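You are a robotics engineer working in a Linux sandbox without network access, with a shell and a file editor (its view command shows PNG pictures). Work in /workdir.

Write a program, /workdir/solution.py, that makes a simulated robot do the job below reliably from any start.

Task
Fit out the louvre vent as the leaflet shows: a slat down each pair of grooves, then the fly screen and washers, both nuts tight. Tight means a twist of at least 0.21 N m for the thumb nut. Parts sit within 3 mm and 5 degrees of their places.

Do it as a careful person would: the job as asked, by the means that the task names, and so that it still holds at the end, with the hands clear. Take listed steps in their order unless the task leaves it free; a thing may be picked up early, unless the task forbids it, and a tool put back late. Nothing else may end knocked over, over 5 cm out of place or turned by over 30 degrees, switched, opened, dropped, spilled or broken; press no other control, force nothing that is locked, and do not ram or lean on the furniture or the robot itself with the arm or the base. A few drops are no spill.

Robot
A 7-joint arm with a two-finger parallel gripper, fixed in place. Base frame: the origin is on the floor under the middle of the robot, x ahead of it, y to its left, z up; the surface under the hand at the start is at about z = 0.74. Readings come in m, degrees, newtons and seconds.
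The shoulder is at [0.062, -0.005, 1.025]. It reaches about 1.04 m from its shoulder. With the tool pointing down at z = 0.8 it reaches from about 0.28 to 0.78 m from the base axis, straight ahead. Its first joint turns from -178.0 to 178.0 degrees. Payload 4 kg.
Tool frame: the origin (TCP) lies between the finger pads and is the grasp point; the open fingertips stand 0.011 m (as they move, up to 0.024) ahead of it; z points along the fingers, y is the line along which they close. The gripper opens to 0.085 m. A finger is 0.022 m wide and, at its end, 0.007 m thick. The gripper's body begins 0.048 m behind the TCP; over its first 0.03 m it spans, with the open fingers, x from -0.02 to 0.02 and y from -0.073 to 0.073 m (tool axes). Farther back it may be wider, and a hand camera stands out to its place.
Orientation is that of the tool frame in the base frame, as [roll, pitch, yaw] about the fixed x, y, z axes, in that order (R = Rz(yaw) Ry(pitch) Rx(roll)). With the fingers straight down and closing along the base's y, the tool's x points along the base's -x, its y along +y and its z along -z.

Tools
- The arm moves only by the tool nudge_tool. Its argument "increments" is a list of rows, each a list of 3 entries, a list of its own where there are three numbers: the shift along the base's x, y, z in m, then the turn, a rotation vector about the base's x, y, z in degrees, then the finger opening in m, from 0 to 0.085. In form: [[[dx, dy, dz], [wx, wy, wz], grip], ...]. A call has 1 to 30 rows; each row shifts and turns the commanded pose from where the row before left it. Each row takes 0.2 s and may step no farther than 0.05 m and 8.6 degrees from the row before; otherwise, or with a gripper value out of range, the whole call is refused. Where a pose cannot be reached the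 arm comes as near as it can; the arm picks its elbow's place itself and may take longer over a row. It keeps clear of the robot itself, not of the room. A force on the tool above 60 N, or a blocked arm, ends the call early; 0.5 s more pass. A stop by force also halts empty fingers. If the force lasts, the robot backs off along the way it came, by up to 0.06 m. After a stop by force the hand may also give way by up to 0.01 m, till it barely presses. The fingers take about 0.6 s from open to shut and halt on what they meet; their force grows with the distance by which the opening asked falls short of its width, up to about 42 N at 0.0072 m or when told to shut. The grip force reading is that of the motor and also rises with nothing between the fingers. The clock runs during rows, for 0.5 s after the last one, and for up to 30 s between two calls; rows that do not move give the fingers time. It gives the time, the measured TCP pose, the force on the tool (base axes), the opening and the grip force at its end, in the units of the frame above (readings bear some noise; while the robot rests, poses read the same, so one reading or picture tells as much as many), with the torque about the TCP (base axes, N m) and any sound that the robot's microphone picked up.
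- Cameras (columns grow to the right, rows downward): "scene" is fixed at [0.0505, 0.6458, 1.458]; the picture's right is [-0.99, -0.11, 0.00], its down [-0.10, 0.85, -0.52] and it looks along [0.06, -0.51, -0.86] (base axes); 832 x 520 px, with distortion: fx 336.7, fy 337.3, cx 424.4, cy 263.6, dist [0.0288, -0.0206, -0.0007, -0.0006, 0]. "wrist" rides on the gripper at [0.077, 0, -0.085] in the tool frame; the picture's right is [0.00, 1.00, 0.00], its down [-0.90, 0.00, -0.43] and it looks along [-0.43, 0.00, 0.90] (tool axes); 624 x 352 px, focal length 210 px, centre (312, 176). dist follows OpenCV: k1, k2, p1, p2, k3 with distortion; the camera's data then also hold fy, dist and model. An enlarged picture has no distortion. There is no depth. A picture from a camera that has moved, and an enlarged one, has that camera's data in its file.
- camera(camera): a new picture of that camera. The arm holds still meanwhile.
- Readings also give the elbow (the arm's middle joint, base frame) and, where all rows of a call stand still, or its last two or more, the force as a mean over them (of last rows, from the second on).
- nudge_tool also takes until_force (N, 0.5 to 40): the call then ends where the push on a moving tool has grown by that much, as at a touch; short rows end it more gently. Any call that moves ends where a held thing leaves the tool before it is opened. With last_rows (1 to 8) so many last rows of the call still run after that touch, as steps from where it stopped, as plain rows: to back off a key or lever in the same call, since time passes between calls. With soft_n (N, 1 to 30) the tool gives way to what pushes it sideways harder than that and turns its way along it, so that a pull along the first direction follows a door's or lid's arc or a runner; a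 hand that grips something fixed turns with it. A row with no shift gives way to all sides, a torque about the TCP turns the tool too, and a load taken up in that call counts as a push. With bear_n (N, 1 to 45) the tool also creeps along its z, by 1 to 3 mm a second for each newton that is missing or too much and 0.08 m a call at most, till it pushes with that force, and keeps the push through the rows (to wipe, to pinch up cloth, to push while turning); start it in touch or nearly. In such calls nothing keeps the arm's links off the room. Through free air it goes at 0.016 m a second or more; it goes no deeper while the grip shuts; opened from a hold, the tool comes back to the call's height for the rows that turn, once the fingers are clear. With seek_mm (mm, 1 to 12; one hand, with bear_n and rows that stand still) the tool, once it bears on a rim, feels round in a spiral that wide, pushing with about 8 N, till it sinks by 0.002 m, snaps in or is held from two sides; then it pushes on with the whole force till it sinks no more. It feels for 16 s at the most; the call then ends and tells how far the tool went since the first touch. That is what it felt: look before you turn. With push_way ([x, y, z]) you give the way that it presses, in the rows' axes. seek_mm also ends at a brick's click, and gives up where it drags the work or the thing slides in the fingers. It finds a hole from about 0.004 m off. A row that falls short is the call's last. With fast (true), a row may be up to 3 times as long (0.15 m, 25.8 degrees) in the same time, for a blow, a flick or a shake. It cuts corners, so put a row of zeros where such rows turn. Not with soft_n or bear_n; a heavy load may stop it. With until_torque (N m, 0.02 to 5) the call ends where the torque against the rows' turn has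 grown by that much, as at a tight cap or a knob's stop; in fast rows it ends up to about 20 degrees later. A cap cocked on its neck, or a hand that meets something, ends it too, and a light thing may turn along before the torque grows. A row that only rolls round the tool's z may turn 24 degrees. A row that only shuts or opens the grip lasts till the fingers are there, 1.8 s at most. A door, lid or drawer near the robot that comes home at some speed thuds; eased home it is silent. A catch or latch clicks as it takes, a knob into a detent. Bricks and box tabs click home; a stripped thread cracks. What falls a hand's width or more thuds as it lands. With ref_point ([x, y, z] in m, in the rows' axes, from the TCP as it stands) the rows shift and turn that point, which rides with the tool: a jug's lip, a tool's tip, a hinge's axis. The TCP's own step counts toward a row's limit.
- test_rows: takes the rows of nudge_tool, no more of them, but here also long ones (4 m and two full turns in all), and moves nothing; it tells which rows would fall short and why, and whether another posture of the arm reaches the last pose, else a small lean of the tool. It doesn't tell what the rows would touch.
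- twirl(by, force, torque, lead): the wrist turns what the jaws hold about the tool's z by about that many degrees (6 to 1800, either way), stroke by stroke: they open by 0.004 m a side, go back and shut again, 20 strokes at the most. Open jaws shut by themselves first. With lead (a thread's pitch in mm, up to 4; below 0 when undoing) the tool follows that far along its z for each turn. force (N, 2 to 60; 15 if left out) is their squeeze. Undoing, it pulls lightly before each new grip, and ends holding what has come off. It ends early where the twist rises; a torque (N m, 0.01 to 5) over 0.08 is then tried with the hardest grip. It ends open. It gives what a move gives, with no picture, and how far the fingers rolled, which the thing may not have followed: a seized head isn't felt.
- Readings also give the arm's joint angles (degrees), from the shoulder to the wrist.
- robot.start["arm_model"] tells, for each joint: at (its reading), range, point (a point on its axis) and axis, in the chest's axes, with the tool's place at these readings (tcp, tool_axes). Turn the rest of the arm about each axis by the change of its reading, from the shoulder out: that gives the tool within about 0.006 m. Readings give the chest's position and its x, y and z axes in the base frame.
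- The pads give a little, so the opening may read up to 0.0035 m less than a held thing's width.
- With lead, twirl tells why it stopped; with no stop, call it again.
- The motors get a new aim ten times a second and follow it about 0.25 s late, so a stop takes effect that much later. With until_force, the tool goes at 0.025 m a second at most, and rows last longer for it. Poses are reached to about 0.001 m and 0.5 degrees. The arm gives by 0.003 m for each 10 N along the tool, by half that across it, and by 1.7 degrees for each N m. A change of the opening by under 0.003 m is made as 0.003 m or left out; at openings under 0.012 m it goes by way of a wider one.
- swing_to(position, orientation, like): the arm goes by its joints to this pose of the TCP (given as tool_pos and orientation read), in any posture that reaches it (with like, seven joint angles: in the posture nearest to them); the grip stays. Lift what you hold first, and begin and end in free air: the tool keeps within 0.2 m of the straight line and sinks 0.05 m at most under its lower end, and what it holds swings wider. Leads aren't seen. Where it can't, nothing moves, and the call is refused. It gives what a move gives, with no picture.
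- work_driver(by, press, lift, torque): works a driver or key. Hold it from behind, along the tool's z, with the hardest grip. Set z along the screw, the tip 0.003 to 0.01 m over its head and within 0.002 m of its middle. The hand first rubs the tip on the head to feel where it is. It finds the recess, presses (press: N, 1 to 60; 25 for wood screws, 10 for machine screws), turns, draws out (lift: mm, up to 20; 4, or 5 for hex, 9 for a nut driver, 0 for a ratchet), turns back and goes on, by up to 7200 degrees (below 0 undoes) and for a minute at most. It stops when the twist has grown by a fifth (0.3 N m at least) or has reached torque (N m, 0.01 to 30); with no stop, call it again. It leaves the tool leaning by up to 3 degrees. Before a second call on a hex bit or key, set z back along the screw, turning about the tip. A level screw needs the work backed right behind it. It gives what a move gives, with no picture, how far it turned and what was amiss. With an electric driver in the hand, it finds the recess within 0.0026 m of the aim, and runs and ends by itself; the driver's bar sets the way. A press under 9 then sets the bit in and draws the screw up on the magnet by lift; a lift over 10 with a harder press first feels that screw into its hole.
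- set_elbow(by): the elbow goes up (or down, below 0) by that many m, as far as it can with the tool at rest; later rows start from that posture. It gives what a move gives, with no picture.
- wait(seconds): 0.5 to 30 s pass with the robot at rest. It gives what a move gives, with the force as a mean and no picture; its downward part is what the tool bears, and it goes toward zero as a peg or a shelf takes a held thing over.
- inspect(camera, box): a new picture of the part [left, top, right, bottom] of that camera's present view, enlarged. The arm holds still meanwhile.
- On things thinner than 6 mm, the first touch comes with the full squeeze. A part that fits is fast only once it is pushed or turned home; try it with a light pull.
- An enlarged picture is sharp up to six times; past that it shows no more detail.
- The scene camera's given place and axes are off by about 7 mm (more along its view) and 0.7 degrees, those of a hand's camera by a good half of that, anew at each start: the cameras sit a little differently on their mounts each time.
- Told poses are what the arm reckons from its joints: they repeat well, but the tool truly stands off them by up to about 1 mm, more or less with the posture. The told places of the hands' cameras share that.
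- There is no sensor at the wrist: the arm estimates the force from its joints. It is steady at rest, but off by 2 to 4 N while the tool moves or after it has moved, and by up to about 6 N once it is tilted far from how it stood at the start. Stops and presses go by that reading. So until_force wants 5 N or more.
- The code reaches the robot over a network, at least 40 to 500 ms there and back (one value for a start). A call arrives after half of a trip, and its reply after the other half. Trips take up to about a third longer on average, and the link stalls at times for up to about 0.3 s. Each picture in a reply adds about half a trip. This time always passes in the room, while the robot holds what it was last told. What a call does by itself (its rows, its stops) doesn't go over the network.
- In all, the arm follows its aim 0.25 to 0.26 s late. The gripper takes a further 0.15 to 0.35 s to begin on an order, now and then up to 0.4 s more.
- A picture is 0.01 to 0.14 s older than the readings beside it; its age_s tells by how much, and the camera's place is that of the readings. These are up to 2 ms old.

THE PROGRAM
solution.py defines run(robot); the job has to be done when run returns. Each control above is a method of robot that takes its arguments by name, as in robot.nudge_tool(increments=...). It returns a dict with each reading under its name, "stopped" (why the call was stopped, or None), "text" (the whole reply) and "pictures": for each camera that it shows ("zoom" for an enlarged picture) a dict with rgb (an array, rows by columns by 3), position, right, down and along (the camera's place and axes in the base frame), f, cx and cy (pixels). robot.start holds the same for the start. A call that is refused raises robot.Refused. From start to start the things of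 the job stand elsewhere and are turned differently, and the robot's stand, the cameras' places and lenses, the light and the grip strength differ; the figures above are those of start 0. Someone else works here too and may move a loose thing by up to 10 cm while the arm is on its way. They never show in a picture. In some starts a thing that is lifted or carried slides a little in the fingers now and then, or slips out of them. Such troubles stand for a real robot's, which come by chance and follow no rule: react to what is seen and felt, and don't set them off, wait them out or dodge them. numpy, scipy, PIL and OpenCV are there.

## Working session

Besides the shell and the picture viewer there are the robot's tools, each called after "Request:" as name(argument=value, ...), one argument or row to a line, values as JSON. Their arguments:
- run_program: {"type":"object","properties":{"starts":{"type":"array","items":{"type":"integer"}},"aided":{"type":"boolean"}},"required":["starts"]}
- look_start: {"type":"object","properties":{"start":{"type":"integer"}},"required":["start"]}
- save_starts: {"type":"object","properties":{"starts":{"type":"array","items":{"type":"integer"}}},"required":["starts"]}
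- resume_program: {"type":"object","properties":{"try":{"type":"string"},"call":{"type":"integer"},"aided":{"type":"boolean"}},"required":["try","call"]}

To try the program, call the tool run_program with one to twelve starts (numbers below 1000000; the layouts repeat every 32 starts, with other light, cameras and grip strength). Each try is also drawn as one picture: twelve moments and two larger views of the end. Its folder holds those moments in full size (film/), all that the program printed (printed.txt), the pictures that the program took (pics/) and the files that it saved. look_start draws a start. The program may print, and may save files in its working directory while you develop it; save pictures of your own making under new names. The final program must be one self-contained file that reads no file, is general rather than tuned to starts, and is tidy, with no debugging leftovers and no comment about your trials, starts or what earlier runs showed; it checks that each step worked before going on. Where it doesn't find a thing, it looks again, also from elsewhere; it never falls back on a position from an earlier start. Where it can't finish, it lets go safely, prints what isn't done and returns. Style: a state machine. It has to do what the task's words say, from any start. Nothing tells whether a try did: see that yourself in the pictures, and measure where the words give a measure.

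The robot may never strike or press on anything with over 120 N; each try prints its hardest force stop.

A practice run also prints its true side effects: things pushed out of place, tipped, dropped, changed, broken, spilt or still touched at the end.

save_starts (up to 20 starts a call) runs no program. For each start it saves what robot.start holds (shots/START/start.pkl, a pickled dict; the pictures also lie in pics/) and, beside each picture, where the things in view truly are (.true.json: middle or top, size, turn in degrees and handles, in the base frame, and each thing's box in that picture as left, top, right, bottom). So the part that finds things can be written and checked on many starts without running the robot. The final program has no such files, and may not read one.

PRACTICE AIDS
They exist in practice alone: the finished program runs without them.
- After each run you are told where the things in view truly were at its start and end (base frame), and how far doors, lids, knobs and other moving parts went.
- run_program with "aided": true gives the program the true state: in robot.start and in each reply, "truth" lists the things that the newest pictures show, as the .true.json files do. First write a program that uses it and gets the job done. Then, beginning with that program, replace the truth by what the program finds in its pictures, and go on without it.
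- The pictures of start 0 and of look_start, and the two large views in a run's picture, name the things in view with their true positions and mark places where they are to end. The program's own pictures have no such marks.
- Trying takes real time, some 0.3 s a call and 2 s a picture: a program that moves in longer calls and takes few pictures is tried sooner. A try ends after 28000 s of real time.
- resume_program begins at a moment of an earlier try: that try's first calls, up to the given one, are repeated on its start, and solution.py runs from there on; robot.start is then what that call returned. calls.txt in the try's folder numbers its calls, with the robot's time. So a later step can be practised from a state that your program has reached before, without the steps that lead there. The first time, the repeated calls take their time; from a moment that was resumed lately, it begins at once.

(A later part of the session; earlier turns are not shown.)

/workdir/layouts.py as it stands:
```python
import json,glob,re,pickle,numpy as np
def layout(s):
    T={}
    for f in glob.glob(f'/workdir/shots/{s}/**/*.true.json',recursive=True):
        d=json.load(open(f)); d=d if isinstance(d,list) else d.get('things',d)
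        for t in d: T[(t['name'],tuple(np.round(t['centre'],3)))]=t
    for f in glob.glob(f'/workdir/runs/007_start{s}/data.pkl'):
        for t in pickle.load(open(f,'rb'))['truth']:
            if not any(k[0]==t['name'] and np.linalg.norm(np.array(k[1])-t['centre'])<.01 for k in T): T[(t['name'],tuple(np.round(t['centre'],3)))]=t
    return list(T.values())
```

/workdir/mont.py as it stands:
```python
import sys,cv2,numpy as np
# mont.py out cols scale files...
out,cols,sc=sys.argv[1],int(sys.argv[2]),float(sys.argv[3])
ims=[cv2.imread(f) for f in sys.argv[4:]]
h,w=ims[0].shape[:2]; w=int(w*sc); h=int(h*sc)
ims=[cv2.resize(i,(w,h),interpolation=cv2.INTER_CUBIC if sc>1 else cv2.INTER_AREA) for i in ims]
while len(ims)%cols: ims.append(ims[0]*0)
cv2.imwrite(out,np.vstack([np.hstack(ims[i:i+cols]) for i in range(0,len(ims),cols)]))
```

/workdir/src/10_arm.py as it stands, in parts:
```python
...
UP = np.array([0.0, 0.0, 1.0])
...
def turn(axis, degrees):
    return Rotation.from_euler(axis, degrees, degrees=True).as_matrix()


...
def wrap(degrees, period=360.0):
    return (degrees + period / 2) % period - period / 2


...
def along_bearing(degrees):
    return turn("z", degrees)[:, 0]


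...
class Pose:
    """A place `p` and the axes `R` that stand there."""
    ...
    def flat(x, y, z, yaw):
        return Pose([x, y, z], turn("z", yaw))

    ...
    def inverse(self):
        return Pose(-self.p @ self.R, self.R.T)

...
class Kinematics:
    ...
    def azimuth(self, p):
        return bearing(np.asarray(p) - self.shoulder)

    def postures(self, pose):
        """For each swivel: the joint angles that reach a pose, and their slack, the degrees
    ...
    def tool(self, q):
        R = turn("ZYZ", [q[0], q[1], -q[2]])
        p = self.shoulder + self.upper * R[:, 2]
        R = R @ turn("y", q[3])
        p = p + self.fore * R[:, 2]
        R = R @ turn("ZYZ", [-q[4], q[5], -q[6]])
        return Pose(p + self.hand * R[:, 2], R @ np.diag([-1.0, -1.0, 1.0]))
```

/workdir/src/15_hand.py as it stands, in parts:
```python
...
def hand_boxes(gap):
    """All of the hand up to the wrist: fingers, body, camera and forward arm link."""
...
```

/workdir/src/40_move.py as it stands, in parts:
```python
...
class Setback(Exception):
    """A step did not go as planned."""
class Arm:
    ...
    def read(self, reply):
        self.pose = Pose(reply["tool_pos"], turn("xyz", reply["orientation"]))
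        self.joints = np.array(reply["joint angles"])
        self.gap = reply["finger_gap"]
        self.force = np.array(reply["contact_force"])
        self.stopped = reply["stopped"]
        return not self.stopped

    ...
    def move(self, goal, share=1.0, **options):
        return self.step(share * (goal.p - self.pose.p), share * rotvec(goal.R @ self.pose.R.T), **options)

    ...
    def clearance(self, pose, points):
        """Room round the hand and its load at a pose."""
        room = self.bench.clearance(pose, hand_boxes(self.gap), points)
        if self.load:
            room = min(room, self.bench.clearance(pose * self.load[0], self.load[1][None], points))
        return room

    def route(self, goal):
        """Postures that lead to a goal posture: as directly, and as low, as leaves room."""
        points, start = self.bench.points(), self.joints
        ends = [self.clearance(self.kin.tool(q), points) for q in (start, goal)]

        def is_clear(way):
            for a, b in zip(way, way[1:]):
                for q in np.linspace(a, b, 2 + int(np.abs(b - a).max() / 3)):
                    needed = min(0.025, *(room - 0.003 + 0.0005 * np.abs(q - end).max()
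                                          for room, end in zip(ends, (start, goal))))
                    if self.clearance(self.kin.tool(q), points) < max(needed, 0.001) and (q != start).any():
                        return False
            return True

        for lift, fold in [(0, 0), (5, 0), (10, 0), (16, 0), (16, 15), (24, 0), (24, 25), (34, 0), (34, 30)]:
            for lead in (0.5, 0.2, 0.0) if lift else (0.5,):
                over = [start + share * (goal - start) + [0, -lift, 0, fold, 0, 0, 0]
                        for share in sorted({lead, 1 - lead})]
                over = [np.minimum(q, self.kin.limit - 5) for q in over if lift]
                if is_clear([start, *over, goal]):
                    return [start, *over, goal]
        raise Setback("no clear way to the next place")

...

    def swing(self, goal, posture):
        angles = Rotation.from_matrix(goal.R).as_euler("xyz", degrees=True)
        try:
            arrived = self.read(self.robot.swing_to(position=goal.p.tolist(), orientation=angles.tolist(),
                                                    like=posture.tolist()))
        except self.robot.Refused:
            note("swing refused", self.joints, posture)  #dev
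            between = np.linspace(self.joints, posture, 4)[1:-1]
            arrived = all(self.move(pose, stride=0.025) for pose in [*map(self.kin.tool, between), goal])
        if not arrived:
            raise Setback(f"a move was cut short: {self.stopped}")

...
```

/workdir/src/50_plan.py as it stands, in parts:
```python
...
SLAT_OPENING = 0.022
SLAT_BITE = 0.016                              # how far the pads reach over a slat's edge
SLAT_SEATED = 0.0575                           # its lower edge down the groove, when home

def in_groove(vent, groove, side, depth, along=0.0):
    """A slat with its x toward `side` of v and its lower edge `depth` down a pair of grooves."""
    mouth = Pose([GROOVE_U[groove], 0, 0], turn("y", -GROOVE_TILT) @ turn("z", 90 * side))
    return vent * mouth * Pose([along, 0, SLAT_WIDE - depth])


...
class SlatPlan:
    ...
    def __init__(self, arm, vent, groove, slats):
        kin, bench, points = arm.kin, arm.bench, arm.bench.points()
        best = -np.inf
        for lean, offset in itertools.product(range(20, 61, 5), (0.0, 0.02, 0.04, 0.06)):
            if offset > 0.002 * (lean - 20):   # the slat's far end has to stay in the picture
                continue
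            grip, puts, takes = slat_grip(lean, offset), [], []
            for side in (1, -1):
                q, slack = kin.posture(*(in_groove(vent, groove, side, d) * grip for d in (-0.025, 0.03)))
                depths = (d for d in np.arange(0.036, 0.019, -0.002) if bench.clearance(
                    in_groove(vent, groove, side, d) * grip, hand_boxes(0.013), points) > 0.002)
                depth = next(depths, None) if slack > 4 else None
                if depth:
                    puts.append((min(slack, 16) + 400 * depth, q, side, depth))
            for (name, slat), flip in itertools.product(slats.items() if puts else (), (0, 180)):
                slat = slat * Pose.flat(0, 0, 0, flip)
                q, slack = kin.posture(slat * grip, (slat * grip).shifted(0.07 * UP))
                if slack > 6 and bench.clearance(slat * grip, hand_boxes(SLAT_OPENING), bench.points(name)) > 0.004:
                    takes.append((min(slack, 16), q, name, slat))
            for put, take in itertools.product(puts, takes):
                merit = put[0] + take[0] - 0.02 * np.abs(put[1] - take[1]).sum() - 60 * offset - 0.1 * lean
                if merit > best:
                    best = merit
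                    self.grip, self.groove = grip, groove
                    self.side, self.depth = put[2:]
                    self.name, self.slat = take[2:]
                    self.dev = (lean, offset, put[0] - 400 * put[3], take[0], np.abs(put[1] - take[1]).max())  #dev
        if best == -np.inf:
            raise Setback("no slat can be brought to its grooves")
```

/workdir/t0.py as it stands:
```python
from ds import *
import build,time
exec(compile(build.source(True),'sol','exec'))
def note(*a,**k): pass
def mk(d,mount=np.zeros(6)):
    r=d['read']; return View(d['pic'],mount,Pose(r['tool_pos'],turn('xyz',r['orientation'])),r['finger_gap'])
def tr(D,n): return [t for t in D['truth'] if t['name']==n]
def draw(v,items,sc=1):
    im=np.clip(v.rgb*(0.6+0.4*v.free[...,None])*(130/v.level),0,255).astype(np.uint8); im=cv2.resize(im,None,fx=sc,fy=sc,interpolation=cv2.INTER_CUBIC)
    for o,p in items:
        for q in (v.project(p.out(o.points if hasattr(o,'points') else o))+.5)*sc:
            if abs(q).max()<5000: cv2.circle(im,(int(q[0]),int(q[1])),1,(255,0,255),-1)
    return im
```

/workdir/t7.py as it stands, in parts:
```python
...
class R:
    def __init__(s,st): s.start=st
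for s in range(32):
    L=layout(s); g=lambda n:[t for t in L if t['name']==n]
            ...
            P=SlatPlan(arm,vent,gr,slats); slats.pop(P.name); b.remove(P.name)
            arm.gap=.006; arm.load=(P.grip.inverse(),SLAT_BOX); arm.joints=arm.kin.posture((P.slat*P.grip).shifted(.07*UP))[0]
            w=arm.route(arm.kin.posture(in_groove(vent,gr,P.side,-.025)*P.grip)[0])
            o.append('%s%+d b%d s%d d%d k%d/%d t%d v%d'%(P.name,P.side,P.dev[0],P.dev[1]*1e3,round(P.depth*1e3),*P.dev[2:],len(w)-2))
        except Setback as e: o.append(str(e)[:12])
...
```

```bash
cd /workdir; python - <<'E'
p='src/40_move.py'; t=open(p).read()
a=t.index('    def route('); b=t.index('    def swing(')
t=t[:a]+'''    def detours(self, goal):
        """Rows of poses toward a goal: straight, then ever higher, and nearer to or farther from the robot."""
        first, last = (Rotation.from_matrix(pose.R * [1, -1, -1]).as_euler("ZXY", degrees=True)
                       for pose in (self.pose, goal))
        change = wrap(last - first)
        for lift, out in [(0, 0), (0.03, 0), (0.03, 0.04), (0.07, 0), (0.07, 0.06), (0.07, -0.06), (0.13, 0),
                          (0.13, 0.09), (0.13, -0.1), (0.2, 0), (0.2, -0.15), (0.3, -0.1)]:
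            for swept in (change, change - [360 * np.sign(change[0]), 0, 0]):
                shares = np.linspace(0, 1, 2 + int(np.abs(swept).max() / 25 + np.linalg.norm(goal.p - self.pose.p) / 0.2))
                if lift:
                    shares = np.r_[0, np.linspace(0.03, 0.97, len(shares)), 1]
                poses = []
                for share in shares[1:-1]:
                    p = self.pose.p + share * (goal.p - self.pose.p) + lift * UP
                    poses.append(Pose(p + out * np.sin(np.pi * share) * along_bearing(self.kin.azimuth(p)),
                                      turn("ZXY", first + share * swept) * [1, -1, -1]))
                yield poses

    def route(self, goal, posture):
        """Poses and postures by which the hand and its load get to a goal with room round them."""
        points, start = self.bench.points(), self.joints
        rooms = [(q, self.clearance(self.kin.tool(q), points)) for q in (start, posture)]

        def is_clear(q):
            needed = min(0.025, *(room - 0.003 + 0.0004 * np.abs(q - end).max() for end, room in rooms))
            return self.clearance(self.kin.tool(q), points) > needed

        for poses in self.detours(goal):
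            way = [start]
            for left, pose in zip(range(len(poses), 0, -1), poses):
                q, slack = self.kin.postures(pose)
                midway = way[-1] + (posture - way[-1]) / (left + 1)
                best = np.argmax(np.minimum(slack, 8) - 0.1 * np.abs(q - midway).sum(1))
                if slack[best] > 2:
                    way.append(q[best])
            if len(way) <= len(poses):
                continue
            way = np.array([*way, posture])
            if np.abs(np.diff(way, axis=0)).max() < 70 and all(
                    is_clear(q) for a, b in zip(way, way[1:])
                    for q in np.linspace(a, b, 3 + int(np.abs(b - a).max() / 3))[1:]):
                return list(zip([*poses, goal], way[1:]))
        raise Setback("no clear way to the next place")

    def travel(self, goal, *beyond):
        """Goes through free air to a pose, in a posture that also suits the poses beyond it."""
        posture, slack = self.kin.posture(goal, *beyond)
        if slack < 2:
            raise Setback("a place is out of reach")
        note("travel", goal.p, "slack", slack, "q", posture)  #dev
        for pose, q in self.route(goal, posture):
            self.swing(pose, q)

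'''+t[b:]
t=t.replace('''            between = np.linspace(self.joints, posture, 4)[1:-1]
            arrived = all(self.move(pose, stride=0.025) for pose in [*map(self.kin.tool, between), goal])
''','''            arrived = self.move(goal, stride=0.025)
''')
open(p,'w').write(t)

p='src/50_plan.py'; t=open(p).read()
a=t.index('            for (name, slat), flip'); b=t.index('        if best == -np.inf')
t=t[:a]+'''            for (name, slat), flip in itertools.product(slats.items() if puts else (), (0, 180)):
                slat = slat * Pose.flat(0, 0, 0, flip)
                outward = np.sign(slat.R[:, 1] @ (slat.p - kin.shoulder))
                for cant in (0, 3, 6, 9, 12):  # a slat at the edge of reach is taken a little askew
                    take = slat * Pose([0, 0, -0.008], turn("x", outward * cant)) * Pose([0, 0, 0.008]) * grip
                    q, slack = kin.posture(take, take * Pose(SLAT_LIFT * UP @ grip.R))
                    if slack > 8:
                        if bench.clearance(take, hand_boxes(SLAT_OPENING), bench.points(name)) > 0.004:
                            takes.append((min(slack, 16) - 3 * cant, q, name, slat, slat.inverse() * take))
                        break
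            for put, take in itertools.product(puts, takes):
                merit = put[0] + take[0] - 0.02 * np.abs(put[1] - take[1]).sum() - 60 * offset - 0.1 * lean
                if merit > best:
                    best = merit
                    self.grip, self.groove = grip, groove
                    self.side, self.depth = put[2:]
                    self.name, self.slat, self.take = take[2:]
                    self.dev = (lean, offset, put[0] - 400 * put[3], take[0], np.abs(put[1] - take[1]).max())  #dev
'''+t[b:]
t=t.replace('''SLAT_SEATED =''','''SLAT_LIFT = 0.07
SLAT_SEATED =''')
open(p,'w').write(t)
p='t7.py'; t=open(p).read()
a=t.index("            arm.gap=.006"); b=t.index("            o.append('%s%+d")
t=t[:a]+'''            arm.gap=.006; arm.load=(P.grip.inverse(),SLAT_BOX); arm.pose=P.slat*P.take*Pose(SLAT_LIFT*UP@P.grip.R); arm.joints=arm.kin.posture(arm.pose)[0]
            G=in_groove(vent,gr,P.side,-.025)*P.grip; w=arm.route(G,arm.kin.posture(G)[0]); hi=max(p.p[2] for p,_ in w)
'''+t[b:].replace("v%d'","v%d z%.2f'").replace("len(w)-2","len(w),hi").replace("range(32)","X")
t=t.replace("range(32)","[0,1,5,6,7,9,10,14,15,18,19,20,26,27,29,31]")
open(p,'w').write(t)
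E
python t7.py
```

```text
0|[0.45 0.15]|s0-1 b30 s0 d26 k16/16 t141 v11 z0.91|s1-1 b20 s0 d36 k16/16 t104 v11 z0.95|s2-1 b20 s0 d36 k16/16 t95 v11 z0.95|no clear way|s4-1 b20 s0 d36 k16/16 t97 v11 z0.95|s5-1 b20 s0 d36 k16/16 t102 v11 z0.95|3
1|[0.5  0.05]|s0-1 b40 s0 d26 k16/16 t140 v11 z0.95|s1-1 b35 s0 d36 k16/16 t131 v11 z0.95|s2-1 b30 s0 d36 k16/16 t123 v11 z0.95|no clear way|s4-1 b20 s0 d36 k16/16 t113 v11 z0.95|s5-1 b20 s0 d36 k16/16 t109 v11 z0.95|3
5|[0.55 0.15]|s0-1 b20 s0 d26 k16/16 t94 v11 z0.91|s1-1 b20 s0 d36 k16/16 t96 v11 z0.95|s2-1 b20 s0 d36 k16/16 t100 v11 z0.95|s3-1 b20 s0 d36 k16/16 t103 v11 z0.95|s4-1 b20 s0 d36 k16/16 t102 v11 z0.95|s5-1 b20 s0 d36 k16/16 t213 v11 z0.91|3
6|[0.4 0. ]|s5-1 b50 s40 d26 k15/16 t118 v12 z0.95|s4-1 b45 s40 d34 k12/16 t127 v12 z0.95|s3-1 b45 s40 d34 k16/16 t133 v11 z0.95|no clear way|s0+1 b45 s0 d36 k16/16 t117 v11 z0.95|s1-1 b35 s20 d36 k16/16 t176 v11 z0.95|4
7|[0.45 0.  ]|s3-1 b50 s20 d26 k15/16 t110 v11 z0.91|s2-1 b45 s40 d34 k16/16 t113 v10 z0.91|s1-1 b40 s40 d36 k16/16 t121 v10 z0.95|no clear way|s4-1 b35 s0 d36 k16/16 t125 v11 z0.95|s5-1 b25 s0 d36 k16/16 t124 v11 z0.95|3
9|[0.55 0.1 ]|s0-1 b30 s0 d26 k16/16 t112 v11 z0.95|s1-1 b20 s0 d36 k16/16 t105 v11 z0.95|s2-1 b20 s0 d36 k16/16 t105 v11 z0.95|no clear way|s4-1 b20 s0 d36 k16/16 t104 v11 z0.95|s5-1 b40 s0 d36 k16/16 t241 v12 z0.95|3
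10|[ 0.353 -0.283]|s1-1 b50 s20 d26 k16/16 t108 v10 z0.91|s0-1 b40 s40 d36 k16/16 t112 v10 z0.91|s2-1 b40 s20 d36 k16/16 t115 v10 z0.95|no clear way|s4-1 b30 s0 d36 k16/16 t120 v11 z0.95|s5-1 b20 s0 d36 k16/16 t122 v11 z0.95|3
14|[0.55 0.05]|s0-1 b35 s0 d26 k16/16 t137 v11 z0.91|s1-1 b25 s0 d36 k15/16 t125 v11 z0.95|s2-1 b20 s0 d36 k16/16 t119 v11 z0.95|no clear way|s4-1 b20 s0 d36 k16/16 t110 v11 z0.95|no clear way|4
15|[0.5 0.2]|s0-1 b20 s0 d26 k16/16 t91 v11 z0.91|s1-1 b20 s0 d36 k16/16 t90 v11 z0.95|s2-1 b20 s0 d36 k16/16 t90 v11 z0.95|s3-1 b20 s0 d36 k16/16 t92 v11 z0.95|no clear way|s5-1 b25 s0 d36 k16/16 t208 v11 z0.91|3
18|[0.45 0.05]|s5-1 b45 s0 d26 k16/16 t123 v11 z0.95|s4-1 b40 s0 d36 k15/16 t133 v11 z0.95|s3-1 b40 s0 d36 k16/16 t146 v11 z0.95|no clear way|s1-1 b25 s0 d36 k16/16 t160 v11 z0.95|s0-1 b25 s0 d36 k16/16 t173 v11 z0.95|3
19|[0.45 0.1 ]|s0-1 b35 s0 d26 k16/16 t161 v12 z0.91|s1-1 b30 s0 d36 k16/16 t143 v12 z0.95|s2-1 b30 s0 d36 k16/16 t134 v12 z0.95|no clear way|s4-1 b20 s0 d36 k16/16 t102 v12 z0.95|s5-1 b20 s0 d36 k16/16 t103 v12 z0.95|2
20|[0.55 0.15]|s0-1 b20 s0 d26 k16/16 t94 v11 z0.91|s1-1 b20 s0 d36 k16/16 t96 v11 z0.95|s2-1 b20 s0 d36 k16/16 t100 v11 z0.95|s3-1 b20 s0 d36 k16/16 t103 v11 z0.95|s4-1 b20 s0 d36 k16/16 t102 v11 z0.95|s5-1 b20 s0 d36 k16/16 t213 v11 z0.91|3
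26|[0.55 0.1 ]|s0-1 b30 s0 d26 k16/16 t105 v10 z0.91|s1-1 b20 s0 d36 k16/16 t103 v10 z0.95|s2-1 b20 s0 d36 k16/16 t103 v10 z0.95|no clear way|no clear way|s5-1 b35 s0 d36 k16/-5 t239 v13 z0.91|3
27|[0.4  0.15]|s0-1 b30 s0 d26 k16/16 t144 v11 z0.91|s1-1 b25 s0 d36 k16/16 t121 v11 z0.95|s2-1 b25 s0 d36 k16/16 t119 v11 z0.95|no clear way|s4-1 b20 s0 d36 k16/16 t92 v11 z0.95|s5-1 b20 s0 d36 k16/16 t93 v11 z0.95|3
29|[0.45 0.2 ]|s0-1 b20 s0 d26 k16/16 t127 v13 z0.91|s1-1 b20 s0 d36 k16/16 t127 v12 z0.95|s2-1 b20 s0 d36 k16/16 t124 v12 z0.95|no clear way|s5-1 b20 s0 d36 k16/16 t111 v12 z0.95|s4-1 b20 s0 d36 k16/16 t116 v12 z0.95|2
31|[0.4 0.2]|s0-1 b20 s0 d26 k16/16 t97 v11 z0.91|s1-1 b20 s0 d36 k16/16 t80 v11 z0.95|s2-1 b20 s0 d36 k16/16 t85 v11 z0.95|no clear way|s4-1 b20 s0 d36 k16/16 t85 v11 z0.95|s5-1 b20 s0 d36 k16/16 t87 v11 z0.95|2
```

```bash
cd /workdir; ls runs/006_start0/*.png | xargs -n1 basename | tr '\n' ' '; python mont.py v1.png 4 0.75 $(ls -tr runs/006_start0/*.png | grep -v film | head -24)
```

```text
film.png nut0_wrist.png nut1_wrist.png nut1_z0_zoom.png nut2_wrist.png nut2_z0_zoom.png nut3_wrist.png nut3_z0_zoom.png s0_wrist.png s1_wrist.png s2_wrist.png s3_wrist.png s4_wrist.png s5_wrist.png tw0_wrist.png tw0_z0_zoom.png tw1_wrist.png tw1_z0_zoom.png tw2_wrist.png tw2_z0_zoom.png tw3_wrist.png tw3_z0_zoom.png tw4_wrist.png tw4_z0_zoom.png tw5_wrist.png tw5_z0_zoom.png up_wrist.png washer0_wrist.png washer1_wrist.png washer1_z0_zoom.png washer2_wrist.png washer2_z0_zoom.png washer3_wrist.png washer3_z0_zoom.png washer4_wrist.png washer4_z0_zoom.png 
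```

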